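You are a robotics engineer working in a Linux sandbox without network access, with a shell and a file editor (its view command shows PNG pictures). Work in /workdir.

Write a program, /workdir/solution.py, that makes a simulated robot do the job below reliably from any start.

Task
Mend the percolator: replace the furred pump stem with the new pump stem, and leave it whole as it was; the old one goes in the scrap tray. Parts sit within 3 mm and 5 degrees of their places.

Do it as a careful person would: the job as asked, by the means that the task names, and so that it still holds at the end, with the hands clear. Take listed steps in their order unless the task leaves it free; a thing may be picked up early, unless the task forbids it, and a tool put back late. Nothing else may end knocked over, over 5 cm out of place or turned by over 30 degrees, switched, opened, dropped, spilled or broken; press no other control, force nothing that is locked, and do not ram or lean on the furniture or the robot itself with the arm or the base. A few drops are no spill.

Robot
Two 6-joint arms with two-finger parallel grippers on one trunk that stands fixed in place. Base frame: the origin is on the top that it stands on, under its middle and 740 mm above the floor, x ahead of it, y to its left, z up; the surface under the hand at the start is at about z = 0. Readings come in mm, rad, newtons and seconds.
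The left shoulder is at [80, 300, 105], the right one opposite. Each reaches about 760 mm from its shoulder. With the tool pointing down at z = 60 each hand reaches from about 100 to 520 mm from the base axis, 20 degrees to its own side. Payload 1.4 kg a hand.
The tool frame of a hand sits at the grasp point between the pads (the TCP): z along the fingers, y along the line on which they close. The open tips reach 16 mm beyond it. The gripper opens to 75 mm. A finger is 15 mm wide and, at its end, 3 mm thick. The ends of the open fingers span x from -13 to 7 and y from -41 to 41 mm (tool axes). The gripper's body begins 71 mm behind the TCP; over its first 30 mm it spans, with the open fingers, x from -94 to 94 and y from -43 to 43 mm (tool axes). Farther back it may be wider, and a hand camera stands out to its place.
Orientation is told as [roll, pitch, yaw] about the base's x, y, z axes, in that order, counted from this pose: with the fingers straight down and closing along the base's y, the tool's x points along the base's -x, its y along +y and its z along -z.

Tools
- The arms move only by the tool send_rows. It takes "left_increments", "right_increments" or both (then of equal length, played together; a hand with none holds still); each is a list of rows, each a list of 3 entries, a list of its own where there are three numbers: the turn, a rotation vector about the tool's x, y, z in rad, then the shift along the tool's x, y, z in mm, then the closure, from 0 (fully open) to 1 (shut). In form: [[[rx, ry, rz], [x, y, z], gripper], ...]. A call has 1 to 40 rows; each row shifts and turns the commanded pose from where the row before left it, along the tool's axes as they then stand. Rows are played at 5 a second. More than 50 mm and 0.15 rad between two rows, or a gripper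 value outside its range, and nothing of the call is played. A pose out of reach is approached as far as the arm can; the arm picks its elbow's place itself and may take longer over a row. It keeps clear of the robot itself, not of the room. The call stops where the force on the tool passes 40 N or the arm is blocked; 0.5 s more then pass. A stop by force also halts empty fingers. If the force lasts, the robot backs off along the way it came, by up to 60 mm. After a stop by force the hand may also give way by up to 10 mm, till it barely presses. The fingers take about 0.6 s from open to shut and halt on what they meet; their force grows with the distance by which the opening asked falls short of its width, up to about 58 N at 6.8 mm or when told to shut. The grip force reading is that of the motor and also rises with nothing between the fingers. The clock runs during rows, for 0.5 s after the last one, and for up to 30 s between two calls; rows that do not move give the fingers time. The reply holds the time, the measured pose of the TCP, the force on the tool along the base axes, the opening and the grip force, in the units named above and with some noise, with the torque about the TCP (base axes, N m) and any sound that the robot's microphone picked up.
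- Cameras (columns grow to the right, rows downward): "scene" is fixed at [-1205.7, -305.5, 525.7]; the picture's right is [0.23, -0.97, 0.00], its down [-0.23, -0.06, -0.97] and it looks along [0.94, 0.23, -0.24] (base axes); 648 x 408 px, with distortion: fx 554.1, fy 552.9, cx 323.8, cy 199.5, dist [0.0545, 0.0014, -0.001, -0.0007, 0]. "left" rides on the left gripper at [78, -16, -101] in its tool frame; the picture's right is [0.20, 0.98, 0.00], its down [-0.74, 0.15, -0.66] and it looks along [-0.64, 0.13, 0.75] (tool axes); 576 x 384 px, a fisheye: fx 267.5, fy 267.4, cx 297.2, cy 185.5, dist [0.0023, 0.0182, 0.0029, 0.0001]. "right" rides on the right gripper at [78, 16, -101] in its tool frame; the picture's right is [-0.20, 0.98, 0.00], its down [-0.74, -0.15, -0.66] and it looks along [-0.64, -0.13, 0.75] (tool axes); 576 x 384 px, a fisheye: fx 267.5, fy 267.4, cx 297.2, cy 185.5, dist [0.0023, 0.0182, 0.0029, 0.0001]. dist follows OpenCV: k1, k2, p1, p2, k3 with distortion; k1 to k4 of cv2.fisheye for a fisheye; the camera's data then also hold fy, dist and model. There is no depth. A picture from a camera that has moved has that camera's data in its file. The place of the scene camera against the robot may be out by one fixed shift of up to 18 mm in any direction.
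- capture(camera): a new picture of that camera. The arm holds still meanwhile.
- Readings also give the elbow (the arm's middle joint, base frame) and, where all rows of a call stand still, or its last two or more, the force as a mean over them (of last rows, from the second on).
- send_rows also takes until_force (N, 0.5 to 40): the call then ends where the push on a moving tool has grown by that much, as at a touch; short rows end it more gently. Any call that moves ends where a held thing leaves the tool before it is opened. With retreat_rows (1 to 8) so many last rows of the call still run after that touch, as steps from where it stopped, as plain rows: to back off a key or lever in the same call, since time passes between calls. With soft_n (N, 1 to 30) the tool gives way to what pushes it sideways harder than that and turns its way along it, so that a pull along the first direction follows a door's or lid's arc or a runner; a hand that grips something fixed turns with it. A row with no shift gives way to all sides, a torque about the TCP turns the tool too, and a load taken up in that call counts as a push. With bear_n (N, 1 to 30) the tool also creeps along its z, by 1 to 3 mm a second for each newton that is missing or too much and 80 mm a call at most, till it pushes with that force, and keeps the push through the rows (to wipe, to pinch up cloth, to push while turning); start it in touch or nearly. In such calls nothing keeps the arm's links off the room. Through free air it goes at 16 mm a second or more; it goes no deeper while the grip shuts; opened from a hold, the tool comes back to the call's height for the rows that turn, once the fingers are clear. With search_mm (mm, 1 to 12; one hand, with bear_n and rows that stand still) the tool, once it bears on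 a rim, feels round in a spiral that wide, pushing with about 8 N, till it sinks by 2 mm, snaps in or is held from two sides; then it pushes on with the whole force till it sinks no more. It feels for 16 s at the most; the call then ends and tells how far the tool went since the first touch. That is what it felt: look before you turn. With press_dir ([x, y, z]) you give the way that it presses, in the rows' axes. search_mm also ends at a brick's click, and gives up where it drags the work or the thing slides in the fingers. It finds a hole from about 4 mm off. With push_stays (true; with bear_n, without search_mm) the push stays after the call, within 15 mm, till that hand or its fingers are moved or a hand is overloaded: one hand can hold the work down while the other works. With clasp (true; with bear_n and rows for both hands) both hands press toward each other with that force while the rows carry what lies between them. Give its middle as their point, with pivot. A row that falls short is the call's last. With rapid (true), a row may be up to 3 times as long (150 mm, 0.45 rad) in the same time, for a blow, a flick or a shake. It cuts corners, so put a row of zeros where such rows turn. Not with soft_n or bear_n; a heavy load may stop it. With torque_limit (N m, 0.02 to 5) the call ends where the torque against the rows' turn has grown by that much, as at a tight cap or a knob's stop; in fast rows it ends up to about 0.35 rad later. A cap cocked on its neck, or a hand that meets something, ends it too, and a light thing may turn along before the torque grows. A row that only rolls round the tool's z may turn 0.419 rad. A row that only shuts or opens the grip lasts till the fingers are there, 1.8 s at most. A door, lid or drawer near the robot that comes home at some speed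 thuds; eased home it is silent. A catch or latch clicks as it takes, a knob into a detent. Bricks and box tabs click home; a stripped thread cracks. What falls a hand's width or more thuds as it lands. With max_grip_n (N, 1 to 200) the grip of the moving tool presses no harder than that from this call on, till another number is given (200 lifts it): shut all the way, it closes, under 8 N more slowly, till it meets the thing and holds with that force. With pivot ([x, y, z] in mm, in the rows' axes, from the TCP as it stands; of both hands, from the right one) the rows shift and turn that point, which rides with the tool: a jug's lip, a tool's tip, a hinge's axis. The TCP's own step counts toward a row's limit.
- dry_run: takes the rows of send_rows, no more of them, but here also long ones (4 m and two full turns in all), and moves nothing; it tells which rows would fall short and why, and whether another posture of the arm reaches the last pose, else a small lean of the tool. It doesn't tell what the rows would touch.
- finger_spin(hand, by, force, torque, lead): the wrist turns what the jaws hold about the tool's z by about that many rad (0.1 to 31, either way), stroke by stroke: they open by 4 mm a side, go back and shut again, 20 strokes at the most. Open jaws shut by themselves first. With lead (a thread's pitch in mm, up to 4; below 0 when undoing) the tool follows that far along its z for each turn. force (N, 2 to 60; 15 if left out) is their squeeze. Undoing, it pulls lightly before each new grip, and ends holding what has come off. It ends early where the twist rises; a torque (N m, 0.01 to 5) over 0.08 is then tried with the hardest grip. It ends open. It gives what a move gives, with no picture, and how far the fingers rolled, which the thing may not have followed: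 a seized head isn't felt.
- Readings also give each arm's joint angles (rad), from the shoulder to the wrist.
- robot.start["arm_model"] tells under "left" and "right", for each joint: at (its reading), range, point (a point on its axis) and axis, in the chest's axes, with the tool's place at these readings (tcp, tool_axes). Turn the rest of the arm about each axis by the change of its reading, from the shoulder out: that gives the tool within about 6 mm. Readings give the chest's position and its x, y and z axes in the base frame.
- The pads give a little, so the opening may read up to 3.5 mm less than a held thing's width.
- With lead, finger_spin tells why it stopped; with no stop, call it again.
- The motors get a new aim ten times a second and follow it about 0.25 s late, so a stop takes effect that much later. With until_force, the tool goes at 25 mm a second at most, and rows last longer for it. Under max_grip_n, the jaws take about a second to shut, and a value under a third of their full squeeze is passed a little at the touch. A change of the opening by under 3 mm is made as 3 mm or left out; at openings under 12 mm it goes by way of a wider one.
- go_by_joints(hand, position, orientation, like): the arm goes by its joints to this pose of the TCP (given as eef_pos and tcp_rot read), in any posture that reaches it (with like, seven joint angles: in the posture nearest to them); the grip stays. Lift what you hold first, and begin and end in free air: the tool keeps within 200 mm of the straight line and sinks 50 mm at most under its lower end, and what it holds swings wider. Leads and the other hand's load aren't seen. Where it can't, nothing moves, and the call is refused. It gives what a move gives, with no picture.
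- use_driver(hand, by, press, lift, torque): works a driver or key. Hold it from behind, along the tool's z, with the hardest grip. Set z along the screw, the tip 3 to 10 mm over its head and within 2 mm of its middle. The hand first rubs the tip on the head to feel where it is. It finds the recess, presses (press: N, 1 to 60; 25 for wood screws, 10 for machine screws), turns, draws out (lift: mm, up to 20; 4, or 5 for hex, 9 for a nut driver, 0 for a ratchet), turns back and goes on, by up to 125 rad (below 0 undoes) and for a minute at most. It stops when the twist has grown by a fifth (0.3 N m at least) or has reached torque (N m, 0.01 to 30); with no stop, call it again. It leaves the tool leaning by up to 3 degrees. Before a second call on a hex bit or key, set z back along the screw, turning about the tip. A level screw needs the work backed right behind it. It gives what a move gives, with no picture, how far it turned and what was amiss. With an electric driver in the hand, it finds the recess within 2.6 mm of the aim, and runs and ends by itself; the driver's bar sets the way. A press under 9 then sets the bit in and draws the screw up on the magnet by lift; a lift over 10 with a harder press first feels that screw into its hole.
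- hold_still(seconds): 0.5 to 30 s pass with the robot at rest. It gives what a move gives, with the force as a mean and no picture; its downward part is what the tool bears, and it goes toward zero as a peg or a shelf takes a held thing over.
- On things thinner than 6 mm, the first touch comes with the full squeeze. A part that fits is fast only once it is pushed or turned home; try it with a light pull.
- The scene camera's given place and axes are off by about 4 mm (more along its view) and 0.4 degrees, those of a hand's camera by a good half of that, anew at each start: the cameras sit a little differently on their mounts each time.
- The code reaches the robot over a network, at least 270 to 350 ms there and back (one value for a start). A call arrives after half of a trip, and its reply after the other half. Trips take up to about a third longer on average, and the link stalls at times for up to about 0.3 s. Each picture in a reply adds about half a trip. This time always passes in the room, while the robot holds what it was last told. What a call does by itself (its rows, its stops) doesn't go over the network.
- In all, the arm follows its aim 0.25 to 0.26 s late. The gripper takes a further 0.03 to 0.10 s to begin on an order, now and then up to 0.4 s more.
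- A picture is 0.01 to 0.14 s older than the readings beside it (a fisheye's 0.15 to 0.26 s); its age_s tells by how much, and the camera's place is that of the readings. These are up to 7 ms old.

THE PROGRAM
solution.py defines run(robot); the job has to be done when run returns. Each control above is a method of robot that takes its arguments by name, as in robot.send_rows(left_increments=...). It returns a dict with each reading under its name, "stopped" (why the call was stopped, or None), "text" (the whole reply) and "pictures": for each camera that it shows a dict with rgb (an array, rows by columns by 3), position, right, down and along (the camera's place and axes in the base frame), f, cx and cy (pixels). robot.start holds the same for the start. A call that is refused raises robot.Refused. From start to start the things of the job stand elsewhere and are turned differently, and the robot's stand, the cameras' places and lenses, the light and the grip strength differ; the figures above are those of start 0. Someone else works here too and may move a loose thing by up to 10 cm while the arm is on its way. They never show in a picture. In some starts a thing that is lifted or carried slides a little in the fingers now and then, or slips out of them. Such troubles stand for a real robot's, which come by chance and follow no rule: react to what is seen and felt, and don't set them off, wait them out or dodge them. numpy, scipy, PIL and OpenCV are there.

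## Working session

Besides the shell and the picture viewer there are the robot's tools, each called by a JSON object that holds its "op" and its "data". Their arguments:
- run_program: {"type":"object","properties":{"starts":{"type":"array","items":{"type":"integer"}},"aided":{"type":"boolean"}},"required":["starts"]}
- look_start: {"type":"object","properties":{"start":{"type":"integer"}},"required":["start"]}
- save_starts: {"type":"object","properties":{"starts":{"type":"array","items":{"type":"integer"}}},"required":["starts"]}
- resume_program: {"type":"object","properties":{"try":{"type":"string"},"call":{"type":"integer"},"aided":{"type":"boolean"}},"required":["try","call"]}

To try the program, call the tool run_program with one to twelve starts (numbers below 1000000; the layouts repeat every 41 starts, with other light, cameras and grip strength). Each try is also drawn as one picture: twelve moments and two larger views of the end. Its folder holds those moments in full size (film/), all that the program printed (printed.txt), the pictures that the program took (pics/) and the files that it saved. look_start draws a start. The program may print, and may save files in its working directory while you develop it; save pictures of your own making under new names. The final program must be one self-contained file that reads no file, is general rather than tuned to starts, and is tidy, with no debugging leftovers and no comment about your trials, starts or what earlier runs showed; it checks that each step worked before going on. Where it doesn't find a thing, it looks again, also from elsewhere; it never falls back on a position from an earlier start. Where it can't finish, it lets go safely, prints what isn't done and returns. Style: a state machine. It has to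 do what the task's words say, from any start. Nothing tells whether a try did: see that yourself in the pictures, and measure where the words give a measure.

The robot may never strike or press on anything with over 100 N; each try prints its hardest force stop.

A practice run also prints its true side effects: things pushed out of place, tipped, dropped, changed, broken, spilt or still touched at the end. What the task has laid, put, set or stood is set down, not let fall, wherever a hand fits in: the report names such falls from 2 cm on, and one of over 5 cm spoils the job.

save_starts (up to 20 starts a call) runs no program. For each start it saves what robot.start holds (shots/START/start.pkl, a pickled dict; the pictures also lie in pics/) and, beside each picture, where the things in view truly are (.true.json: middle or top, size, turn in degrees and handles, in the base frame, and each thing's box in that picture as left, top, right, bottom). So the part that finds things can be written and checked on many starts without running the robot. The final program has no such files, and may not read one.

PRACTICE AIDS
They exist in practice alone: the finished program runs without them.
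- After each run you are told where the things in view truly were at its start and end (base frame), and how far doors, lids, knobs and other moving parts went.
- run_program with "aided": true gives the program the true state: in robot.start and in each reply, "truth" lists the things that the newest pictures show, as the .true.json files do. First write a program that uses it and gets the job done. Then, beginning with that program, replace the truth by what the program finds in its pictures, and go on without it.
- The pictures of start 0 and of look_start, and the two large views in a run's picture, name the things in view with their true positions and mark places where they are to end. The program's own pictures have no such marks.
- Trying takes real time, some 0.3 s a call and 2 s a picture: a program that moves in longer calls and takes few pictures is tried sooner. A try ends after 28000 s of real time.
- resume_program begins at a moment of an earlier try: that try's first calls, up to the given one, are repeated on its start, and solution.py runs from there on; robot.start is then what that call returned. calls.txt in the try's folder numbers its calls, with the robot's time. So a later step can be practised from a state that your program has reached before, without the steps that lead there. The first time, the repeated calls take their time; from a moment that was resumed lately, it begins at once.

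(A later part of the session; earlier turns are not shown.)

```bash
cd /workdir && cat src/50_bench.py src/55_plan.py
```

```text
class Part:
    """A thing of the job, how the fingers take it, and where it was last seen.

    width: the fingers' opening on it; floor: how high over its base their tips come;
    pad: how far beyond the TCP its axis crosses the fingers; seat: how high over its host's base it belongs.
    """

    def __init__(self, name, shape, width=0.0, floor=0.0, pad=0.0, force=0.0, pitch=30.0, seat=0.0):
        self.name, self.shape, self.seat = name, shape, seat
        self.width, self.floor, self.pad, self.force, self.pitch = width, floor, pad, force, pitch
        self.opening = width + 24
        self.surface = surface_points(shape.outline)
        self.host = None
        self.place = None
        self.shifts = 0

    @property
    def pose(self):
        return self.place if self.host is None else self.host.pose * upright(self.seat * UP)

    @property
    def hosts(self):
        return [] if self.host is None else [self.host, *self.host.hosts]

    @property
    def root(self):
        return [self, *self.hosts][-1]

    def grasp(self, base, yaw, pitch):
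        """The tool's pose on this part where it stands at base."""
        axes = pointing(yaw, pitch)
        lowest = min((axes @ corner)[2] for corner in ([6, 0, 16], [-4, 0, 16]))
        return Pose(base - at_height(axes @ [-1, 0, self.pad], lowest - self.floor), axes)


class Bench:
    """What is known of the things on the table, and the room between them."""

    def __init__(self, arms):
        self.arms = arms
        self.pot = Part("pot", POT)
        self.lid = Part("lid", LID, width=28.8, floor=24, pad=7, force=40, pitch=25, seat=119)
        self.spreader = Part("spreader plate", SPREADER, width=19.8, floor=6, pad=12, force=25, seat=111)
        self.basket = Part("basket", BASKET, width=12.6, floor=22, pad=8, force=30, seat=71)
        self.spring = Part("spring", SPRING, width=13.0, floor=2.5, pad=11, force=15, pitch=35, seat=55)
        self.old, self.new = (Part(name, STEM, width=6.0, floor=106, pad=4, force=35, seat=4)
                              for name in ("furred stem", "new stem"))
        self.parts = [self.pot, self.lid, self.spreader, self.basket, self.spring, self.old, self.new]
        self.lid.host = self.old.host = self.pot
        self.spreader.host = self.basket.host = self.spring.host = self.old
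        self.assembly = [(self.spring, self.new), (self.new, self.pot), (self.basket, self.new),
                         (self.spreader, self.new), (self.lid, self.pot)]
        self.handle_bearing = 0.0
        self.tray = None
        self.fixtures = np.concatenate([surface_points(POLE, 10.0)] + [
            box_points(upright(arm.base - [20, 0, 0]), BASE_PLATE) for arm in arms])
        self.chart = Chart([200, 0], 750, 8.0)
        self.free_radius = None

    def other(self, arm):
        return self.arms[self.arms[0] is arm]

    def with_riders(self, part):
        return [other for other in self.parts if other is part or part in other.hosts]

    def known(self, without=()):
        return [part for part in self.parts if part not in without and part.root.place is not None]

    def screens(self, without=()):
        return [(part.shape, part.pose) for part in self.known(without)]

    def top(self, part, without=()):
        """The height of a part with all that sits on it."""
        return max(rider.pose.p[2] + rider.shape.height for rider in self.with_riders(part) if rider not in without)

    def in_tray(self, part):
        return part.host is None and np.all(np.abs(self.tray.to_local(part.pose.p)[:2]) < np.array(TRAY_SIZE[:2]) / 2 - 25)

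    def bar_points(self, line):
        """Points round the pot's handle or spout."""
        middles = self.pot.pose.p + line[:, :1] * heading(self.handle_bearing) + line[:, 1:] * UP
        return (middles[:, None] + 7.5 * np.vstack([np.eye(3), -np.eye(3)])).reshape(-1, 3)

    def points(self, parts, handle=True):
        clouds = [np.zeros((0, 3))] + [part.pose.to_world(part.surface) for part in parts]
        if self.pot in parts:
            clouds += [self.bar_points(SPOUT)] + [self.bar_points(HANDLE)] * handle
        return np.concatenate(clouds)

    def obstacles(self, without=(), handle=True):
        clouds = [self.fixtures, self.points(self.known(without), handle)]
        return np.concatenate(clouds + ([box_points(self.tray, TRAY_SIZE)] if self.tray else []))

    def space(self, arm, width=75.0, near=(), gone=(), held=None, other_pose=None):
        """The room for an arm, whose fingers may touch the parts near; the parts gone are out of the way."""
        other = self.other(arm)
        near = [part for part in near if part not in gone]
        return Space(arm, width, other, other_pose or other.aim, self.obstacles([*near, *gone]), self.points(near), held)

    def add_clutter(self, points):
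        """Takes in feature points as obstacles, save those on the things that are known."""
        known = cKDTree(self.obstacles())
        points = points[(points[:, 2] > 12) & (points[:, 2] < 300)]
        self.fixtures = np.concatenate([self.fixtures, points[known.query(points)[0] > 25]])

    def map_table(self, pictures):
        bare = bare_table(self.chart, pictures, self.screens())
        bare |= ~ndimage.binary_opening(~bare, np.ones((3, 3)))
        self.free_radius = ndimage.distance_transform_edt(bare) * self.chart.cell

    def free_spots(self, part, arm):
        """Places on the table in easy reach of the arm, where the part is in the way of nothing."""
        spots = np.array([arm.spot(angle, radius, 0) for angle in range(-60, 91, 8) for radius in (275, 310, 345, 380)])
        cells = np.round((spots - self.chart.points[0, 0]) / self.chart.cell).astype(int)
        room = self.free_radius[cells[:, 0], cells[:, 1]] - 10
        lanes = [other.pose.p + back * unit(arm.base - other.pose.p)
                 for other in self.known([part]) if other.host is None for back in range(0, 171, 10)]
        room = np.minimum(room, cKDTree(np.array(lanes)[:, :2]).query(spots[:, :2])[0] - 35)
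        room = np.minimum(room, cKDTree(self.obstacles(self.with_riders(part))[:, :2]).query(spots[:, :2])[0] - 15)
        return spots[room > part.shape.radius + 20]

    def view_poses(self, arm, point, near_pitch=25.0):
        """Poses above all things from which the arm's camera shows the point, the best first."""
        poses, costs = [], []
        for pitch, z, swing in itertools.product((10, 20, 30, 40, 50, 60), (185, 215, 245), (0, -30, 30, -60, 60)):
            yaw = arm.outward(point) + np.radians(swing)
            axes = pointing(yaw, pitch)
            eye = axes @ arm.mount.p * [1, 1, 0]
            rise = z + (axes @ arm.mount.p)[2] - point[2]
            if z > point[2] + 75:
                away = rise * np.tan(np.radians(pitch + 18))
                poses.append(Pose(at_height(point - away * heading(yaw) - eye, z), axes))
                costs.append(0.04 * np.hypot(away, rise) + 0.1 * abs(swing) + 0.1 * abs(pitch - near_pitch))
        ease = self.space(arm, other_pose=self.other(arm).rest).ease([[pose] for pose in poses])
        return [poses[i] for i in np.argsort(costs - ease) if ease[i] > 8]
class Move:
    """An arm's errand: a part goes onto a host, or to a spot on the table or in the tray.

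    The hand keeps its pitch; the swings turn it from straight outward where it takes and gives the part.
    """

    def __init__(self, arm, part, pitch, take_swing, give_swing=0.0, host=None, spot=None):
        self.arm, self.part, self.host, self.spot = arm, part, host, spot
        self.pitch, self.take_swing, self.give_swing = pitch, take_swing, give_swing

    def grasp(self, base):
        return self.part.grasp(base, self.arm.outward(base) + self.take_swing, self.pitch)


class Planner:
    """Chooses the next move, and how to make it with the most room."""

    PITCHES = np.arange(10, 71, 5)
    SWINGS = np.radians([0, -15, 15, -30, 30, -45, 45, -60, 60])
    LEAST_EASE = 6.0

    def __init__(self, bench):
        self.bench = bench

    def lift(self, part, base, host):
        """How far a part at base has to rise to be clear of its host."""
        bench = self.bench
        if host is None:
            return 35.0
        return max(bench.top(host.root, bench.with_riders(part)) + 12 - base[2], 35.0)

    def ways(self, arm, part, base, host):
        """For each pitch, the merit of the best swing of a hand on the part at base, and that swing."""
        bench = self.bench
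        near = [] if host is None else bench.with_riders(host.root)
        space = bench.space(arm, part.opening, near, bench.with_riders(part), other_pose=bench.other(arm).rest)
        lift = self.lift(part, base, host) * UP
        grasps = [part.grasp(base, arm.outward(base) + swing, pitch) for pitch in self.PITCHES for swing in self.SWINGS]
        ease = space.ease([[grasp, grasp.shifted(lift / 2), grasp.shifted(1.1 * lift + 10 * UP)] for grasp in grasps])
        ease = ease.reshape(len(self.PITCHES), -1)
        usable = (ease > self.LEAST_EASE) & (self.PITCHES[:, None] <= (70 if host is None else 50))
        merit = np.where(usable, ease - 8 * np.abs(self.SWINGS), -np.inf)
        return merit.max(axis=1) - 0.15 * np.abs(self.PITCHES - part.pitch), self.SWINGS[merit.argmax(axis=1)]

    def direct(self, part, host=None, spot=None):
        """The best move of a part onto its host or to a spot, or None."""
        base = spot if host is None else host.pose.p + part.seat * UP
        moves = []
        for arm in self.bench.arms:
            (take, take_swing), (give, give_swing) = (self.ways(arm, part, part.pose.p, part.host),
                                                      self.ways(arm, part, base, host))
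            i = np.argmax(take + give)
            moves.append((take[i] + give[i], Move(arm, part, self.PITCHES[i], take_swing[i], give_swing[i], host, spot)))
        merit, move = max(moves, key=lambda entry: entry[0])
        return move if merit > -np.inf else None

    def handiness(self, arm, part, spots):
        """How easily the arm works on the part at each of these spots."""
        bench = self.bench
        holds = [(part, 0), (part, 40)] + [(bench.spring, 55), (bench.spring, 170)] * (part.shape is STEM)
        space = bench.space(arm, 75.0, gone=bench.with_riders(part), other_pose=bench.other(arm).rest)
        return space.ease([[held.grasp(spot + z * UP, arm.outward(spot), held.pitch) for held, z in holds]
                           for spot in spots])

    def to_table(self, part, user, wish, carriers, taken=None):
        """The best move of a part to a spot near wish that is handy for the arm user, or None.

        taken is the move that the part is already held for.
        """
        bench, moves = self.bench, []
        spots = bench.free_spots(part, user)
        if not len(spots):
            return None
        worth = self.handiness(user, part, spots) - 0.04 * np.linalg.norm(spots - wish, axis=1)
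        for arm in carriers:
            if taken is None:
                take, swings = self.ways(arm, part, part.pose.p, part.host)
            else:
                take, swings = np.where(self.PITCHES == taken.pitch, 0, -np.inf), 0 * self.PITCHES
            space = bench.space(arm, part.opening, gone=bench.with_riders(part), other_pose=bench.other(arm).rest)
            for i in np.argsort(-take)[:min(5, np.isfinite(take).sum())]:
                grasps = [part.grasp(spot, arm.outward(spot), self.PITCHES[i]) for spot in spots]
                ease = space.ease([[grasp, grasp.shifted(50 * UP)] for grasp in grasps])
                merit = np.where(ease > self.LEAST_EASE, take[i] + ease + worth, -np.inf)
                moves.append((merit.max(), Move(arm, part, self.PITCHES[i], swings[i], spot=spots[merit.argmax()])))
        merit, move = max(moves, key=lambda entry: entry[0], default=(-np.inf, None))
        return move if merit > -np.inf else None

    def worker(self):
        """The arm that best reaches into the pot."""
        bench = self.bench
        base = bench.pot.pose.p + bench.old.seat * UP
        return max(bench.arms, key=lambda arm: self.ways(arm, bench.old, base, bench.pot)[0].max()
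                   - 8 * np.dot(heading(bench.handle_bearing), unit(arm.base - base)))

    def aside(self, part, users, carriers=None, taken=None):
        """A move that puts a part on the table: stems towards the tray, the rest out of the way."""
        for user in users:
            wish = at_height(self.bench.tray.p, 0) if part.shape is STEM else user.spot(-40, 280, 0)
            move = self.to_table(part, user, wish, carriers or self.bench.arms, taken)
            if move is not None:
                return move
        raise Trouble(f"there is no way to put the {part.name} aside")

    def next_move(self):
        """The next move of the job, or None when it is done."""
        bench = self.bench
        worker = self.worker()
        users = [worker, bench.other(worker)]
        if bench.old.host is bench.pot:
            return self.aside(next(part for part in (bench.lid, bench.spreader, bench.basket, bench.old)
                                   if part.host is not None), users)
        for part, host in bench.assembly:
            if part.host is not host:
                for loose in (part.root, host.root):
                    if loose.shape is STEM and self.handiness(worker, loose, [loose.pose.p])[0] < 12:
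                        if part is bench.spring and loose.shifts < 2:
                            loose.shifts += 1
                            return self.aside(loose, users)
                return self.direct(part, host) or self.aside(part.root, users)
        if not bench.in_tray(bench.old):
            users.sort(key=lambda arm: length(arm.base - bench.tray.p))
            return self.direct(bench.old, spot=at_height(bench.tray.p, TRAY_FLOOR)) or self.aside(bench.old, users)
        return None

    def handle_grasp(self, arm, other_pose):
        """The arm's best pose on the pot's handle, while the other arm is at other_pose."""
        bench = self.bench
        other = bench.other(arm)
        space = Space(arm, HANDLE_OPENING, other, other_pose, bench.obstacles(handle=False), bench.bar_points(HANDLE))
        grasps, costs = [], []
        for z, pitch, swing in itertools.product((75, 90), range(20, 71, 10), range(-90, 91, 15)):
            axes = pointing(bench.handle_bearing + np.pi + np.radians(swing), pitch)
            grasps.append(Pose(bench.pot.pose.p + 97.5 * heading(bench.handle_bearing) + z * UP - 5 * axes[:, 2], axes))
            costs.append(0.08 * abs(swing) + 0.05 * abs(pitch - 50))
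        ease = space.ease([[grasp, grasp.shifted(-45 * grasp.R[:, 2])] for grasp in grasps])
        if ease.max() < 3:
            raise Trouble("there is no room for a hand on the pot's handle")
        return grasps[np.argmax(np.where(ease >= 3, ease - costs, -np.inf))]
```

```bash
cd /workdir && cat src/60_job.py; cat devjob.py
```

```text
FOUND = 0.5  # the share of a shape's edges that has to fit a picture
NUDGES = [(0, 0), (0, 0), (2.5, 0), (-2.5, 0), (0, 2.5), (0, -2.5), (4.5, 0), (-4.5, 0)]  # mm outward, sideways


class Job:
    """The state machine: each state is a method that returns the next state."""

    MOST_TROUBLES = 14

    def __init__(self, robot):
        self.robot = robot
        self.arms = [Arm(robot, side) for side in ("left", "right")]
        self.bench = Bench(self.arms)
        self.planner = Planner(self.bench)
        self.pictures, self.clutter = [], []
        self.move = None
        self.grip = None  # the held part's pose in the tool frame
        self.holder = None  # the arm that holds the pot's handle
        self.target = None  # where the held part's base is to end
        self.nudges = 0
        self.troubles = 0

    def run(self, state):
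        while state is not None:
            try:
                state = state()
            except (Trouble, self.robot.Refused) as trouble:
                print(f"{state.__name__}: {trouble}")
                self.troubles += 1
                if isinstance(trouble, Slipped):
                    self.lose_part()
                state = self.recover if self.troubles <= self.MOST_TROUBLES else self.give_up

    # Moving about

    def travel(self, arm, goal):
        """Takes an arm, and what it holds, to goal on a clear way."""
        bench, held, gone = self.bench, None, []
        if self.grip is not None:
            self.move.part.place = self.move.arm.pose * self.grip
            if arm is self.move.arm:
                gone = bench.with_riders(self.move.part)
                held = self.grip.to_world(surface_points(self.move.part.shape.outline, 12.0))
        width = arm.width if held is not None else max(arm.width, 75 * (1 - arm.closure))
        arm.move(*bench.space(arm, width, gone=gone, held=held).route(arm.aim, goal), step=30)
        if length(arm.pose.p - goal.p) > 15:
            arm.aim = arm.pose
            raise Trouble(f"the {arm.side} arm didn't get through")

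    def park(self, arm):
        if length(arm.aim.p - arm.rest.p) > 20:
            self.travel(arm, arm.rest)

    def holding_at(self, base):
        """The tool's pose that has the held part upright at base."""
        move = self.move
        axes = pointing(move.arm.outward(base) + move.give_swing, move.pitch)
        axes = turn_between((axes @ self.grip.R)[:, 2], UP) @ axes
        return Pose(base - axes @ self.grip.p, axes)

    # Looking

    def mark_of(self, part):
        """What shows best where a part is: the lid on a closed pot, else the lowest part of its stack."""
        bench = self.bench
        return bench.lid if part.root is bench.pot and bench.lid.host is bench.pot else part.root

    def follow(self, part, pictures, reach=130):
        """Seeks a part's stack round its last place and notes where it is. Tells whether it was found."""
        bench, root, mark = self.bench, part.root, self.mark_of(part)
        rise = 0 if mark is root else mark.seat
        taken = [other.pose.p for other in bench.known([root]) if other.host is None]
        pose, share = search_standing(mark.shape, rise, root.place.p, reach, pictures,
                                      bench.screens(bench.with_riders(root)), taken)
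        if share < FOUND:
            return False
        moved = length(pose.p[:2] - root.place.p[:2]) > 15
        root.place = upright(pose.p - rise * UP)
        if moved and root is bench.pot:
            bearings = bench.handle_bearing + np.radians(span(60, 2))
            found, dark = find_handle(root.place, pictures, bearings)
            bench.handle_bearing = found if dark > 0.5 else bench.handle_bearing
        return True

    def find(self, arm, part):
        """Looks for a part from one place after another. Returns the picture that shows it."""
        bench, mark = self.bench, self.mark_of(part)
        point = mark.pose.p + mark.shape.rings[0, 1] * UP
        lookers = [arm] + [bench.other(arm)] * (self.holder is None)
        for looker in lookers:
            if self.holder is None:
                self.park(bench.other(looker))
            used = []
            for pose in bench.view_poses(looker, point, part.pitch):
                if len(used) < 3 and all(length(pose.p - place) > 70 for place in used):
                    used.append(pose.p)
                    looker.closure = 0.0
                    self.travel(looker, pose)
                    picture = looker.look()
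                    if self.follow(part, [picture]):
                        return picture
        raise Trouble(f"the {part.name} isn't to be seen")

    def measure(self, part, picture, lean=0.003):
        """Fits a part that is about where it was thought to be; a thin one gets its height from its host."""
        bench = self.bench
        screens = bench.screens([part])
        if part.host is not None and part.shape.radius < 40:
            guess = self.measure(part.host, picture).shifted(part.seat * UP)
            pose, share = fit_standing(part.shape, upright(guess.p), [picture], screens, 3, 0, lean)
            return pose if share > FOUND else guess
        pose, share = fit_standing(part.shape, part.pose, [picture], screens, lean=lean)
        if share < FOUND:
            raise Trouble(f"the {part.name} isn't where it was")
        if part.host is None:
            part.place = upright(pose.p)
        return pose

    def check_grip(self, picture):
        """Notes how the held part sits in the fingers."""
        arm, part = self.move.arm, self.move.part
        if arm.width < part.width - 4:
            raise Slipped(f"the {part.name} isn't in the hand")
        pose, share = fit_held(part.shape, picture.tool * self.grip, picture, picture.tool.to_world([0, 0, part.pad]))
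        if share > FOUND:
            self.grip = picture.tool.inverse() * pose
        part.place = picture.tool * self.grip

    def lose_part(self):
        move = self.move
        move.part.place = upright(at_height((move.arm.pose * self.grip).p, 0))
        self.grip = None

    # States

    def survey(self):
        """Each arm looks round from above, which also shows how its joints differ from their readings."""
        for arm in self.arms:
            arm.move(Pose(at_height(arm.pose.p - [25, 0, 0], 165), pointing(0, 15)), arm.posed(*SURVEY_VIEWS[0]))
            pictures = []
            for _ in range(2):
                for view in SURVEY_VIEWS:
                    arm.move(arm.posed(*np.add(view, (8, 0, 15, 5, 0, 0) if len(pictures) >= len(SURVEY_VIEWS) else 0)), step=35)
                    pictures.append(arm.look())
                features = track_features(pictures)
                arm.mount, error = calibrate(arm.chain, arm.read_mount, pictures, features)
                if error < 0.9:
                    break
            for picture in pictures:
                arm.locate(picture)
            self.pictures += pictures
            self.clutter.append(feature_cloud(pictures, features))
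            arm.aim = arm.pose
            arm.move(*[arm.posed(angle, 220, 220, 22) for angle in (20, -10, -35)], arm.rest, step=35)
        return self.locate

    def locate(self):
        """Finds the pot, the new stem and the tray in the pictures so far."""
        bench, pictures, middle = self.bench, self.pictures, np.array([250.0, 0, 0])
        pose, share = search_standing(LID, bench.lid.seat, middle, 450, pictures)
        if share < FOUND:
            return self.look_round
        bench.pot.place = upright(at_height(pose.p, 0))
        bench.handle_bearing, dark = find_handle(bench.pot.place, pictures, np.radians(np.arange(0, 360, 2)))
        screens = bench.screens([bench.new])
        pose, share = search_standing(STEM, 0, middle, 450, pictures, screens, [bench.pot.place.p])
        tray, red = find_tray(middle, 450, pictures, screens)
        if share < FOUND or dark < 0.4 or red < 0.7:
            return self.look_round
        bench.new.place, bench.tray = upright(at_height(pose.p, 0)), tray
        bench.add_clutter(np.concatenate(self.clutter))
        bench.map_table(pictures)
        return self.choose

    def look_round(self):
        """Takes more pictures, from other places than before."""
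        self.troubles += 4
        if self.troubles > self.MOST_TROUBLES:
            raise Trouble("the pot, the new stem or the tray isn't to be seen")
        self.pictures = self.pictures if self.troubles <= 4 else []
        for arm in self.arms:
            angles = np.arange(-25, 90, 25) + self.troubles
            for angle in angles:
                arm.move(arm.posed(angle, 160 + 4 * self.troubles, 200, 12 + self.troubles / 2), step=35)
                self.pictures.append(arm.look())
            arm.move(*[arm.posed(angle, 200, 215, 20) for angle in angles[::-1]], arm.rest, step=35)
        return self.locate

    def choose(self):
        self.move = self.planner.next_move()
        if self.move is None:
            return self.finish
        return self.hold_pot if self.move.part.host is self.bench.pot and self.move.part is self.bench.lid else self.approach

    def hold_pot(self):
        """The other hand takes the handle, since the lid is a push fit."""
        bench, move = self.bench, self.move
        arm, before = bench.other(move.arm), bench.pot.place.p
        picture = self.find(arm, bench.lid)
        if length(bench.pot.place.p - before) > 15:
            return self.choose
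        self.park(move.arm)
        grasp = self.planner.handle_grasp(arm, move.grasp(bench.lid.pose.p))
        arm.closure = 1 - HANDLE_OPENING / 75
        self.travel(arm, grasp.shifted(-45 * grasp.R[:, 2]))
        self.holder = arm
        if arm.feel(grasp, 6, 8) > 10:
            raise Trouble("the hand met something at the handle")
        arm.settle(1.5)
        arm.grip(0, 30)
        if not 10 < arm.width < 26:
            raise Trouble("the hand missed the handle")
        return self.approach

    def let_go_of_pot(self):
        arm, self.holder = self.holder, None
        arm.grip(HANDLE_OPENING)
        arm.move(arm.aim.shifted(-45 * arm.aim.R[:, 2]), step=12)
        self.park(arm)

    def approach(self):
        """Sees that the part is still in its place, and puts the hand over it."""
        arm, part = self.move.arm, self.move.part
        before = part.pose.p
        self.find(arm, part)
        if length(part.pose.p - before) > 25 and self.holder is None:
            return self.choose
        if self.holder is None:
            self.park(self.bench.other(arm))
        arm.closure = 0.0
        self.travel(arm, self.move.grasp(part.pose.p).shifted(self.hover() * UP))
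        return self.grasp

    def hover(self):
        """How far over its grasp the hand is clear of the part's stack."""
        part = self.move.part
        return max(self.bench.top(part.root) + 12 - part.pose.p[2] - part.floor, 30)

    def grasp(self):
        arm, part = self.move.arm, self.move.part
        pose = self.measure(part, arm.look())
        grasp = self.move.grasp(pose.p)
        arm.closure = 1 - part.opening / 75
        arm.move(grasp.shifted(self.hover() * UP))
        arm.settle(1.0)
        if arm.feel(grasp, 5, 6) > 3:
            raise Trouble(f"the hand met something at the {part.name}")
        arm.settle()
        arm.grip(0, part.force)
        if abs(arm.width - part.width) > 3:
            raise Trouble(f"the fingers closed to {arm.width:.0f} mm on the {part.name}")
        self.grip = arm.pose.inverse() * upright(pose.p)
        self.grip.p[1] = 0
        return self.lift

    def lift(self):
        bench, arm, part = self.bench, self.move.arm, self.move.part
        host, rise = part.host, self.planner.lift(part, part.pose.p, part.host)
        part.place, part.host = part.pose, None
        if arm.feel(arm.aim.shifted(rise * UP), 25 if part is bench.lid else 8, 6) > 5:
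            raise Trouble(f"the {part.name} doesn't come off")
        picture = arm.look()
        self.check_grip(picture)
        if self.holder is not None:
            self.let_go_of_pot()
        self.nudges = 0
        return self.set_down if self.move.host is None else self.align

    def set_down(self):
        arm, spot = self.move.arm, self.move.spot
        self.travel(arm, self.holding_at(spot + 45 * UP))
        self.check_grip(arm.look())
        arm.move(self.holding_at(spot + 12 * UP), step=12)
        if not 0 < arm.feel(self.holding_at(spot - 14 * UP), 4, 3, slack=22) < 22:
            raise Trouble(f"the {self.move.part.name} didn't meet the table")
        return self.release

    def align(self):
        """Holds the part over its host, and measures both in one picture."""
        bench, move = self.bench, self.move
        arm, part, host = move.arm, move.part, move.host
        outward = heading(arm.outward(host.pose.p) + move.give_swing)
        top = bench.top(host.root)
        offset = -45 * outward + 15 * UP if part.shape is STEM else 25 * outward + 30 * UP
        self.travel(arm, self.holding_at(at_height(host.pose.p, top) + offset))
        picture = arm.look()
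        self.check_grip(picture)
        self.target = self.measure(host, picture).p + part.seat * UP
        if part.shape is STEM:
            arm.move(self.holding_at(at_height(self.target, top + 15)))
            if arm.feel(self.holding_at(self.target + 30 * UP), 4, 8) > 5:
                raise Trouble("the stem doesn't go into the pot")
            self.target = self.measure(host, arm.look()).p + part.seat * UP
        return self.seat

    def seat(self):
        """Lowers the part by feel; where it is blocked, it is lifted for another try."""
        bench, move = self.bench, self.move
        arm, part = move.arm, move.part
        yaw = arm.outward(self.target) + move.give_swing
        target = self.target + turn([0, 0, yaw]) @ [*NUDGES[self.nudges], 0]
        entry = 8 if part.shape is STEM else move.host.shape.height - part.seat
        over = max(entry, bench.top(move.host.root) - target[2]) * (part.shape is not STEM)
        arm.move(self.holding_at(target + max(over + 14, entry + 14) * UP), step=10)
        arm.move(self.holding_at(target + (entry + 6) * UP), step=4)
        arm.settle(0.5)
        short = arm.feel(self.holding_at(target - 8 * UP), 3, 2, slack=13) - 8
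        if part is bench.lid and short < 10:
            short = arm.feel(self.holding_at(target - 14 * UP), 22, 2, slack=30) - 14
        if short < 5:
            return self.release
        self.nudges += 1
        arm.move(arm.aim.shifted((over + 14 - short) * UP), step=6)
        if self.nudges == len(NUDGES):
            raise Trouble(f"the {part.name} doesn't go on")
        return self.align

    def release(self):
        bench, move = self.bench, self.move
        arm, part = move.arm, move.part
        part.place, part.host = upright((arm.pose * self.grip).p), move.host
        self.grip = None
        arm.grip(part.opening)
        arm.move(arm.aim.shifted(self.hover() * UP), step=10)
        return self.check

    def check(self):
        """Sees that the part is where it was put."""
        arm, part = self.move.arm, self.move.part
        picture = self.find(arm, part)
        pose = self.measure(part, picture, lean=0.05)
        return self.choose

    def recover(self):
        raise SystemExit

    def give_up(self):
        return None

    def finish(self):
        for arm in self.arms:
            self.park(arm)
        return None


def run(robot):
    job = Job(robot)
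    job.run(job.survey)
"""dev only: runs the Job with logs, picture dumps and checkpoints. conf.json: {"ck":path,"stop":n}"""
import harness,core,functools,sys,traceback
from harness import *
KEY={'pot':'percolator pot','lid':'percolator lid','spreader plate':'spreader','basket':'grounds','spring':'spring','furred stem':'furred','new stem':'new pump'}
W=None;J=None
def true_base(name):
    try: t=W.truth(KEY[name])
    except IndexError: return None
    p=np.array([*t['centre'][:2],t['foot_top_z'][0]],float)
    if name=='pot': p-=6*heading(np.radians(t['yaw']))
    return p
def nearest(shape,pose):
    c=[(n,true_base(n)) for n in KEY if {'pot':POT,'lid':LID,'spreader plate':SPREADER,'basket':BASKET,'spring':SPRING}.get(n,STEM) is shape]
    c=[(n,p) for n,p in c if p is not None]
    if not c: return '?',''
    n,p=min(c,key=lambda e:length(e[1]-pose.p)); return n,f"err {pose.p-p} tilt {W.truth(KEY[n])['tilt']}"
SH={id(v):k for k,v in vars(core).items() if isinstance(v,Shape)}
depth=[0]
def spy(name):
    f=getattr(core,name)
    def g(shape,*a,**k):
        depth[0]+=1
        try: r=f(shape,*a,**k)
        finally: depth[0]-=1
        if not depth[0]:
            n,e=nearest(shape,r[0]); W.log(f'   {name[:8]} {SH[id(shape)]} {r[0].p} lean {np.degrees(r[0].R[:2,2])} q {r[1]:.2f} {e}')
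            with open('fits.pkl','ab') as o: pickle.dump((W.last,name,SH[id(shape)],r[0],r[1]),o)
        return r
    setattr(core,name,g)
for n in('fit_standing','fit_held','search_standing'): spy(n)
_look=Arm.look
def look(a):
    p=_look(a); W.last=W.n
    if J.pictures or a.chain.offsets.any(): dump(p,str(W.n))
    return p
Arm.look=look
def run(robot):
    global W,J
    conf=json.load(open('/workdir/conf.json'))
    if conf.get('ck'):
        W,(J,state)=restore(robot,'/workdir/'+conf['ck'])
        fresh=Bench(J.arms)
        for p,f in zip(J.bench.parts,fresh.parts): p.__dict__.update({k:v for k,v in f.__dict__.items() if k not in('host','place','shifts','lying') or k not in p.__dict__})
        for o,f in((J,Job.__new__(Job)),): pass
        state=conf.get('state',state)
    else: W=Wrap(robot); J=Job(W); state='survey'
    count=[0]
    for name in STATES:
        def wrapped(self,f=getattr(Job,name),name=name):
            m=self.move
            if name in('choose','align','recover'):
                if name=='choose':
                    for i,p in enumerate(self.pictures): dump(p,f's{p.arm.side[0]}{i%10}')
                    self.pictures=[]; count[0]+=1
                save(W,(self,name),f'{W.n}'); W.pt()
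                if count[0]>conf.get('stop',99): return None
            W.log(f'== {name} call {W.n}',*([m.arm.side,m.part.name,'->',m.host.name if m.host else m.spot,'pitch',m.pitch,'swings',np.degrees([m.take_swing,m.give_swing])] if m and name in('approach','hold_pot') else []))
            try: return f(self)
            except Exception as e: W.log('!! ',name,repr(e)); raise
        wrapped.__name__=name; setattr(Job,name,wrapped)
    try: J.run(getattr(J,state))
    except SystemExit: pass
    W.pt()
    if 'truth' in robot.start and conf.get('final',1):
        W.log('END',W.n,W.t)
STATES=[n for n in 'survey locate look_round choose hold_pot approach grasp lift set_down align seat release check recover give_up finish'.split() if hasattr(Job,n)]
```

```bash
cd /workdir && cat harness.py lg.sh vf.py stub.sh build.py t_plan.py; cat tab.py; python tab.py | head -50
```

```text
"""dev only: logging wrapper, picture dumps, checkpoints"""
import pickle,copyreg,os,time,numpy as np,json
import core
from core import *
np.set_printoptions(suppress=True,linewidth=200,precision=1)
def _state(self):
    return {k:v for k,v in self.__dict__.items() if k not in('tones','slopes','hues','edges')}
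Picture.__getstate__=_state
class Wrap:
    def __init__(s,robot): s.bind(robot); s.n=0; s.last=0; s.T={}; s.t=0; s.upd(robot.start)
    def bind(s,robot): s.r=robot; s.start=robot.start; s.Refused=robot.Refused; s.f=open('log.txt','a',buffering=1)
    def __getstate__(s): return {'n':s.n,'T':s.T,'t':s.t,'last':s.last}
    def __setstate__(s,d): s.__dict__.update(d)
    def log(s,*a): print(*a,file=s.f)
    def upd(s,r):
        for t in r.get('truth') or []: s.T[t['name']]=t
    def truth(s,key):
        t=[t for n,t in s.T.items() if key in n][0]
        return t
    def base(s,key):
        t=s.truth(key); return np.array([t['centre'][0],t['centre'][1],t['foot_top_z'][0]])
    def pt(s):
        s.log('   T',' | '.join('%s %s %s t%s'%(n.split()[0][:5]+n.split()[-1][:4],t['centre'][:2],t['foot_top_z'],t['tilt']) for n,t in s.T.items() if 'centre' in t and not any(k in n for k in('leaflet','can'))))
    def call(s,name,**kw):
        r=getattr(s.r,name)(**kw); s.n+=1; s.upd(r)
        if name in('capture',): s.log(s.n,'capture',kw['camera']); return r
        if name=='dry_run': s.log(s.n,'dry',r['text'][:300].replace('\n',' / ')); return r
        extra=[l for l in r['text'].split('\n') if not l.startswith(('left_','right_','chest','time_s','stops so far','left joints','right joints'))]
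        s.t=r['time_s']
        for h in('left','right'):
            if h+'_increments' in kw or kw.get('hand')==h:
                s.log(s.n,name[:4],h[0],len(kw.get(h+'_increments',[])),{k:v for k,v in kw.items() if 'incr' not in k} or '','t',r['time_s'],r[h+'_eef_pos'],'F',r[h+'_contact_force'],'w',r[h+'_width'],r[h+'_grip_force'],*[e.replace('the force on the tool changed by as much as was asked; the commanded pose now lies on the row\'s line, as far along as the tool got','TOUCH')[:200] for e in extra])
        return r
    def __getattr__(s,name):
        if name in('send_rows','capture','dry_run','hold_still','go_by_joints'): return lambda **kw: s.call(name,**kw)
def dump(p,name):
    d=_state(p).copy(); a=d.pop('arm'); d['side']=a.side; d['width']=a.width; d['T']=dict(a.robot.T); d['usable']=cv2.imencode('.png',d['usable'].astype(np.uint8))[1]; d['rgb']=cv2.imencode('.png',d['rgb'])[1]
    os.makedirs('p',exist_ok=True); pickle.dump(d,open(f'p/{name}.pkl','wb'))
def load(path):
    d=pickle.load(open(path,'rb')); p=Picture.__new__(Picture); p.__dict__.update(d)
    if p.rgb.ndim<3: p.rgb=cv2.imdecode(p.rgb,-1); p.usable=cv2.imdecode(p.usable,-1)
    p.usable=p.usable.astype(np.float32); return p
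def save(W,obj,name): pickle.dump((W,obj),open(f'ck_{name}.pkl','wb')); W.log('CHECKPOINT',name,'call',W.n)
def restore(robot,path):
    W,obj=pickle.load(open(path,'rb')); W.bind(robot); return W,obj
#!/bin/bash
# lg.sh RUN_startS fromcall tocall [width] [egrep -v pattern]
f=$(ls -d /workdir/runs/0*$1 | tail -1)/log.txt
awk -v a=${2:-0} -v b=${3:-99999} '/^[0-9]+ /{n=$1} n>=a&&n<=b' $f | grep -Ev "capture|CHECKP|${5:-   T }" | sed "s/{'until_force': /uf/;s/{'max_grip_n': /mg/;s/}//;s/ send / /;s/ t [0-9.]* / /;s/stopped in row/row/;s/(left hand): //;s/(right hand): //;s/, /,/g" | cut -c1-${4:-170}
"""vf.py RUN_startS cols zoom size call[:SHAPE] ... : pictures with the fits made on them -> v/m.png (zoom 0: whole picture)"""
import sys,glob,core
from dims import *
def fits(d):
    F=[];f=open(d+'/fits.pkl','rb')
    while True:
        try: F.append(pickle.load(f))
        except EOFError: return F
def rundir(r): return sorted(glob.glob('/workdir/runs/0*'+r))[-1]
if __name__=='__main__':
    k=float(sys.argv[3]);size=int(sys.argv[4]);O=[];L=[]
    for a in sys.argv[5:]:
        d=rundir(sys.argv[1])
        if '/' in a: r,a=a.split('/'); d=rundir(r)
        n,*w=a.split(':');p=load(f'{d}/p/{n}.pkl')
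        items=[(getattr(core,s),pose) for c,_,s,pose,q in fits(d) if c==int(n)] if 'raw' not in w else []
        if not size or not items:
            im=cv2.resize(np.ascontiguousarray(p.rgb[:,:,::-1]),None,fx=k,fy=k,interpolation=cv2.INTER_CUBIC)
            for i,(sh,pose) in enumerate(items):
                for u in p.project(pose.to_world(visible_edges(sh,pose,p,[])[0])): cv2.circle(im,tuple(((u+.5)*k*8-4).astype(int).tolist()),6,[(0,0,255),(0,255,255),(255,0,255)][i%3],-1,cv2.LINE_AA,3)
            im=np.ascontiguousarray(im[::-1,::-1])
            if size: c=np.array(im.shape[1::-1])*[.5,.68]; x,y=(c-size*k/2).astype(int); y=min(y,im.shape[0]-int(size*k)); im=im[y:y+int(size*k),x:x+int(size*k)]
            O.append(im)
        else:
            if w: items.sort(key=lambda it:it[0] is not getattr(core,w[0]))
            O.append(draw(p,items,int(k),size))
        L.append(a)
    montage(O,'v/m.png',int(sys.argv[2]),1,L)
#!/bin/bash
# stub.sh module : dev stub as solution.py (after an import check)
cd /workdir; python build.py && printf "import sys; sys.path.insert(0,'/workdir')\nfrom $1 import run\n" > solution.py && (cd /tmp && python -c "import runpy; print('ok',runpy.run_path('/workdir/solution.py')['run'])")
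import glob,sys
def source():
    return '\n\n'.join(open(f).read() for f in sorted(glob.glob('/workdir/src/*.py')))
def make(out='/workdir/core.py'): open(out,'w').write(source())
if __name__=='__main__': make(*sys.argv[1:])
"""offline: plans the whole job on all layouts with true positions"""
import sys,time
from harness import *
from tab import truth
class Rb: pass
def leaflet(t):
    a=np.radians(t['yaw']);c=np.array([*t['centre'][:2],0.]);u=heading(a);v=heading(a+np.pi/2); v=v*np.sign(v@c)
    return np.array([c+x*u+(-96+z*.5)*v+z*UP for x in np.arange(-210,211,15) for z in np.arange(0,266,15)]),c,u,v
def setup(s,shift=None):
    r=Rb(); r.start=pickle.load(open(f'shots/{s}/start.pkl','rb')); T=truth(s)
    extra={0:{'new pump stem':{'centre':[148,42]}}}; T={**extra.get(s,{}),**T}
    if 'new pump stem' not in T or 'percolator lid' not in T: return None
    J=Job(r); B=J.bench
    for a in J.arms: a.aim=a.rest
    B.pot.place=upright([*T['percolator lid']['centre'][:2],0]); B.handle_bearing=np.radians(T['percolator lid']['yaw'])
    B.new.place=upright([*T['new pump stem']['centre'][:2],0]); B.tray=Pose([*T['scrap tray']['centre'][:2],0],turn([0,0,np.radians(T['scrap tray']['yaw'])]))
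    L,c,u,v=leaflet(T['percolator leaflet']); B.fixtures=np.concatenate([B.fixtures,L,surface_points([(50,0),(50,140),(0,140)],15)+[*T['coffee can']['centre'][:2],0]])
    P=B.chart.points; bare=~((np.abs((P-c)@u)<215)&(np.abs((P-c)@v)<100))&(np.abs(P[...,1])<720)
    bare&=~np.all(np.abs(B.tray.to_local(P)[...,:2])<[104,60],axis=-1)
    if s in(0,5,26,31): bare&=(P[...,1]-P[...,0]<330)
    B.free_radius=ndimage.distance_transform_edt(bare)*8
    return J
def sim(J):
    B=J.bench; out=[]
    for k in range(16):
        m=J.planner.next_move()
        if m is None: return out
        txt=f"{m.arm.side[0].upper()}:{m.part.name[:4]}>{m.host.name[:3] if m.host else '%d,%d'%tuple(m.spot[:2])} {m.pitch}"+('/%d/%d'%tuple(np.degrees([m.take_swing,m.give_swing]).round()) if m.take_swing or m.give_swing else '')
        out.append(txt)
        if m.part is B.lid and m.part.host:
            try: g=J.planner.handle_grasp(B.other(m.arm),m.grasp(B.lid.pose.p)); out.append('h%d/%d'%(np.degrees(np.arccos(-g.R[2,2])).round(),np.degrees(wrap(bearing(g.R[:,2])-B.handle_bearing-np.pi)).round()))
            except Trouble as e: out.append('!!HANDLE')
        if not B.view_poses(m.arm,J.mark_of(m.part).pose.p+J.mark_of(m.part).shape.rings[0,1]*UP): out.append('!!VIEW')
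        m.part.host=m.host
        if m.host is None: m.part.place=upright(m.spot)
    return out+['!!LOOP']
if __name__=='__main__':
  for s in map(int,sys.argv[1:] or range(41)):
    J=setup(s)
    if J is None: continue
    t=time.time()
    try: print(s,' | '.join(sim(J)),'%.0fs'%(time.time()-t))
    except Trouble as e: print(s,'!!',e)
import json,pickle,glob
import numpy as np
def truth(s):
    T={}
    for c in ['scene','left','right']:
        for t in json.load(open(f'shots/{s}/pics/000_{c}.true.json'))['things']:
            T.setdefault(t['name'],t)
    return T
if __name__=='__main__':
  for s in range(41):
    d=pickle.load(open(f'shots/{s}/start.pkl','rb'))
    T=truth(s)
    def f(n):
        if n not in T: return '      -      '
        t=T[n]; return '%4d,%4d,%4d'%(t['centre'][0],t['centre'][1],t['yaw'])
    print('%2d'%s,'Lx%d Rx%d'%(d['left_eef_pos'][0],d['right_eef_pos'][0]),'lid',f('percolator lid'),'new',f('new pump stem'),'tray',f('scrap tray'),'leaf',f('percolator leaflet'),'can',f('coffee can'),'cam',d['pictures']['scene']['position'].astype(int), set(T)-{'percolator lid','new pump stem','scrap tray','percolator leaflet','coffee can','perc scrap','percolator pot','spreader plate','furred pump stem'} or '', {(tuple(t['size'])) for n,t in T.items() if 'percolator pot' in n or 'stem' in n}-{(199,116,125),(60,60,137)} or '')
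 0 Lx398 Rx306 lid  406, 166,-125 new       -       tray  212,-141,-135 leaf  580,-101,-141 can  297,-509,-145 cam [-1205  -305   525]  
 1 Lx398 Rx399 lid  376, 175, -85 new  196,   8, -50 tray  400,-200, -90 leaf  634,  63, -91 can  720,-400,-100 cam [ -564 -1237   517]  
 2 Lx399 Rx400 lid  285,  65, -61 new   74,-111,  42 tray  367,-269,  36 leaf  620, -65, -97 can  720,-500,-100 cam [-148 -736  477]  
 3 Lx398 Rx397 lid  309, 130, -46 new  395, -69,-128 tray  311,-226,-179 leaf  637,  30, -94 can  670,-450,-100 cam [-293 1362  606]  
 4 Lx396 Rx398 lid  276, 109, -29 new  242, -50, -68 tray  400,-200, -90 leaf  619, 173, -98 can  720,-400,-100 cam [153 862 361]  
 5 Lx398 Rx399 lid  430, 192, -97 new  269, 100,  21 tray  212,-141,-135 leaf  622, -99,-124 can  297,-509,-145 cam [-765 -159  524]  
 6 Lx399 Rx398 lid  318, 150, -55 new  216,-125,  72 tray  400,-200, -90 leaf  588, 142, -98 can  720,-400,-100 cam [-529 -745  628]  
 7 Lx399 Rx398 lid  261, 105,-114 new  103,-119,-162 tray  350,-150, -90 leaf  573, 304, -88 can  670,-350,-100 cam [ -654 -1181   780]  
 8 Lx398 Rx398 lid  211, -19,-102 new  238,-204,  86 tray  400,-300, -90 leaf  540,  48,-107 can  720,-500,-100 cam [-513 -437  507]  
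 9 Lx399 Rx400 lid  286, 141,-144 new  246,-100,   9 tray  400,-200, -90 leaf  607, 261, -71 can  720,-400,-100 cam [-408  443  418]  
10 Lx398 Rx398 lid  371, 123, -96 new  202,-281, -11 tray  392,-136, -14 leaf  625, -17, -90 can  720,-500,-100 cam [-1213  2061   690]  
11 Lx399 Rx398 lid  309, 159, -57 new  289, -35, -51 tray  400,-200, -90 leaf  638, 266,-101 can  720,-400,-100 cam [-881 -913  788]  
12 Lx397 Rx398 lid  326, 129,-103 new  258,-171, 133 tray  400,-200, -90 leaf  599, 278, -84 can  720,-400,-100 cam [ 64 877 372]  
13 Lx307 Rx398 lid  180, 157, -99 new   66,-160,  -2 tray  300,-200, -90 leaf  474, 204, -92 can  620,-400,-100 cam [-475 -940  537]  
14 Lx398 Rx396 lid  352, 127,-129 new  215, -59,  70 tray  400,-200, -90 leaf  650,  27, -75 can  720,-400,-100 cam [-841  887  665]  
15 Lx397 Rx397 lid  297, 137,-146 new  208,-148, -79 tray  350,-150, -90 leaf  610, 104, -82 can  670,-350,-100 cam [-53 697 326]  
16 Lx307 Rx398 lid  349, 180,-120 new  157, 145,  41 tray  350,-150, -90 leaf  591, 281, -95 can  670,-350,-100 cam [-180 -617  481]  
17 Lx398 Rx398 lid  290, 146, -59 new  200, -67,  80 tray  400,-100, -90 leaf  593, 349, -94 can  720,-300,-100 cam [-674 -663  570]  
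18 Lx399 Rx398 lid  314,  89,-102 new  198, -86,-137 tray  400,-300, -90 leaf  579, 174, -86 can  720,-500,-100 cam [104 807 329]  
19 Lx396 Rx397 lid  352, 181, -76 new       -       tray  350,-150, -90 leaf  607, 135,-100 can  670,-350,-100 cam [-1395 -1942  1057]  
20 Lx398 Rx398 lid  340, 165,-113 new  154,  42, -32 tray  350,-150, -90 leaf  605, 202, -77 can  670,-350,-100 cam [ 37 709 523]  
21 Lx398 Rx399 lid  202,   4,-102 new  197,-179,-125 tray  400,-300, -90 leaf  524,  64,-105 can  720,-500,-100 cam [-498 -517  493]  
22 Lx399 Rx398 lid  177,  69,-164 new  446,  69,-155 tray  334,-202,-174 leaf  612,  41, -89 can  720,-400,-100 cam [ -681 -1754   863]  
23 Lx398 Rx398 lid  315, 112, -66 new  139,  50,  85 tray  297,-110, 175 leaf  584, 216, -75 can  670,-350,-100 cam [-49 720 457]  
24 Lx398 Rx398 lid  256, 123,-124 new  246,-108,  89 tray  400,-200, -90 leaf  625, 120, -84 can  720,-400,-100 cam [114 181 999]  
25 Lx397 Rx398 lid  348, 125,-151 new  267,-113,  12 tray  400,-200, -90 leaf  669, 133, -96 can  720,-400,-100 cam [-970 2214 1012]  
26 Lx399 Rx398 lid  355, 111,-157 new   39, 105, 107 tray  177,-106,-135 leaf  556, -18,-143 can  262,-474,-145 cam [-1209     7   431]  
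27 Lx398 Rx397 lid  332, 162, -32 new  249,-129, 171 tray  400,-200, -90 leaf  612, 183, -79 can  720,-400,-100 cam [-1333  1985   897]  
28 Lx399 Rx397 lid  285,  62, -84 new  226,-169,  87 tray  400,-300, -90 leaf  635, 153, -86 can  720,-500,-100 cam [  43 -849  461]  
29 Lx399 Rx399 lid  209,  27, -67 new  365, 101,-103 tray  400,-300, -90 leaf  632, -21, -79 can  720,-500,-100 cam [-262  507 1158]  
30 Lx399 Rx399 lid  277,  59, -88 new  223,-289,-114 tray  400,-300, -90 leaf  513, 188, -84 can  720,-500,-100 cam [-303  632  444]  
31 Lx396 Rx398 lid  416, 157,-110 new   64, 113,   0 tray  212,-141,-135 leaf  661, -26,-153 can  297,-509,-145 cam [-467  115  512]  
32 Lx397 Rx397 lid  326,  93, -22 new       -       tray  372,-147,-116 leaf  632,  45, -87 can  720,-400,-100 cam [ -44 1029  550]  
33 Lx398 Rx399 lid  299, 112,-105 new  115, -55,  58 tray  350,-150, -90 leaf  552, 299,-100 can  670,-350,-100 cam [ 61 915 463]  
34 Lx398 Rx397 lid  371, 171,-124 new  133,  65,  82 tray  400,-100, -90 leaf  638, 293, -99 can  720,-300,-100 cam [-525 -699  696]  
35 Lx399 Rx397 lid  273, 105, -60 new  134,-202,  91 tray  400,-200, -90 leaf  584, 247, -99 can  720,-400,-100 cam [-551 -826  498]  
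36 Lx399 Rx399 lid  348, 150, -20 new  265, -40, -64 tray  400,-200, -90 leaf  642, 259, -83 can  720,-400,-100 cam [-194  713  352]  
37 Lx399 Rx399 lid  321, 159,-157 new       -       tray  400,-200, -90 leaf  634, 253, -86 can  720,-400,-100 cam [-689 1278  569]  
38 Lx398 Rx397 lid       -       new  236,-170, -25 tray  400,-300, -90 leaf  620,  75,-100 can  720,-500,-100 cam [-148 1047  603]  
39 Lx398 Rx398 lid  246,  77, -35 new  428,  61,-161 tray  359,-165,  92 leaf  670, 182, -99 can  720,-400,-100 cam [297 908 354]  
40 Lx397 Rx398 lid       -       new  283, -92,  89 tray  400,-200, -90 leaf  595, 146, -96 can  720,-400,-100 cam [-117 1473  741]  
```

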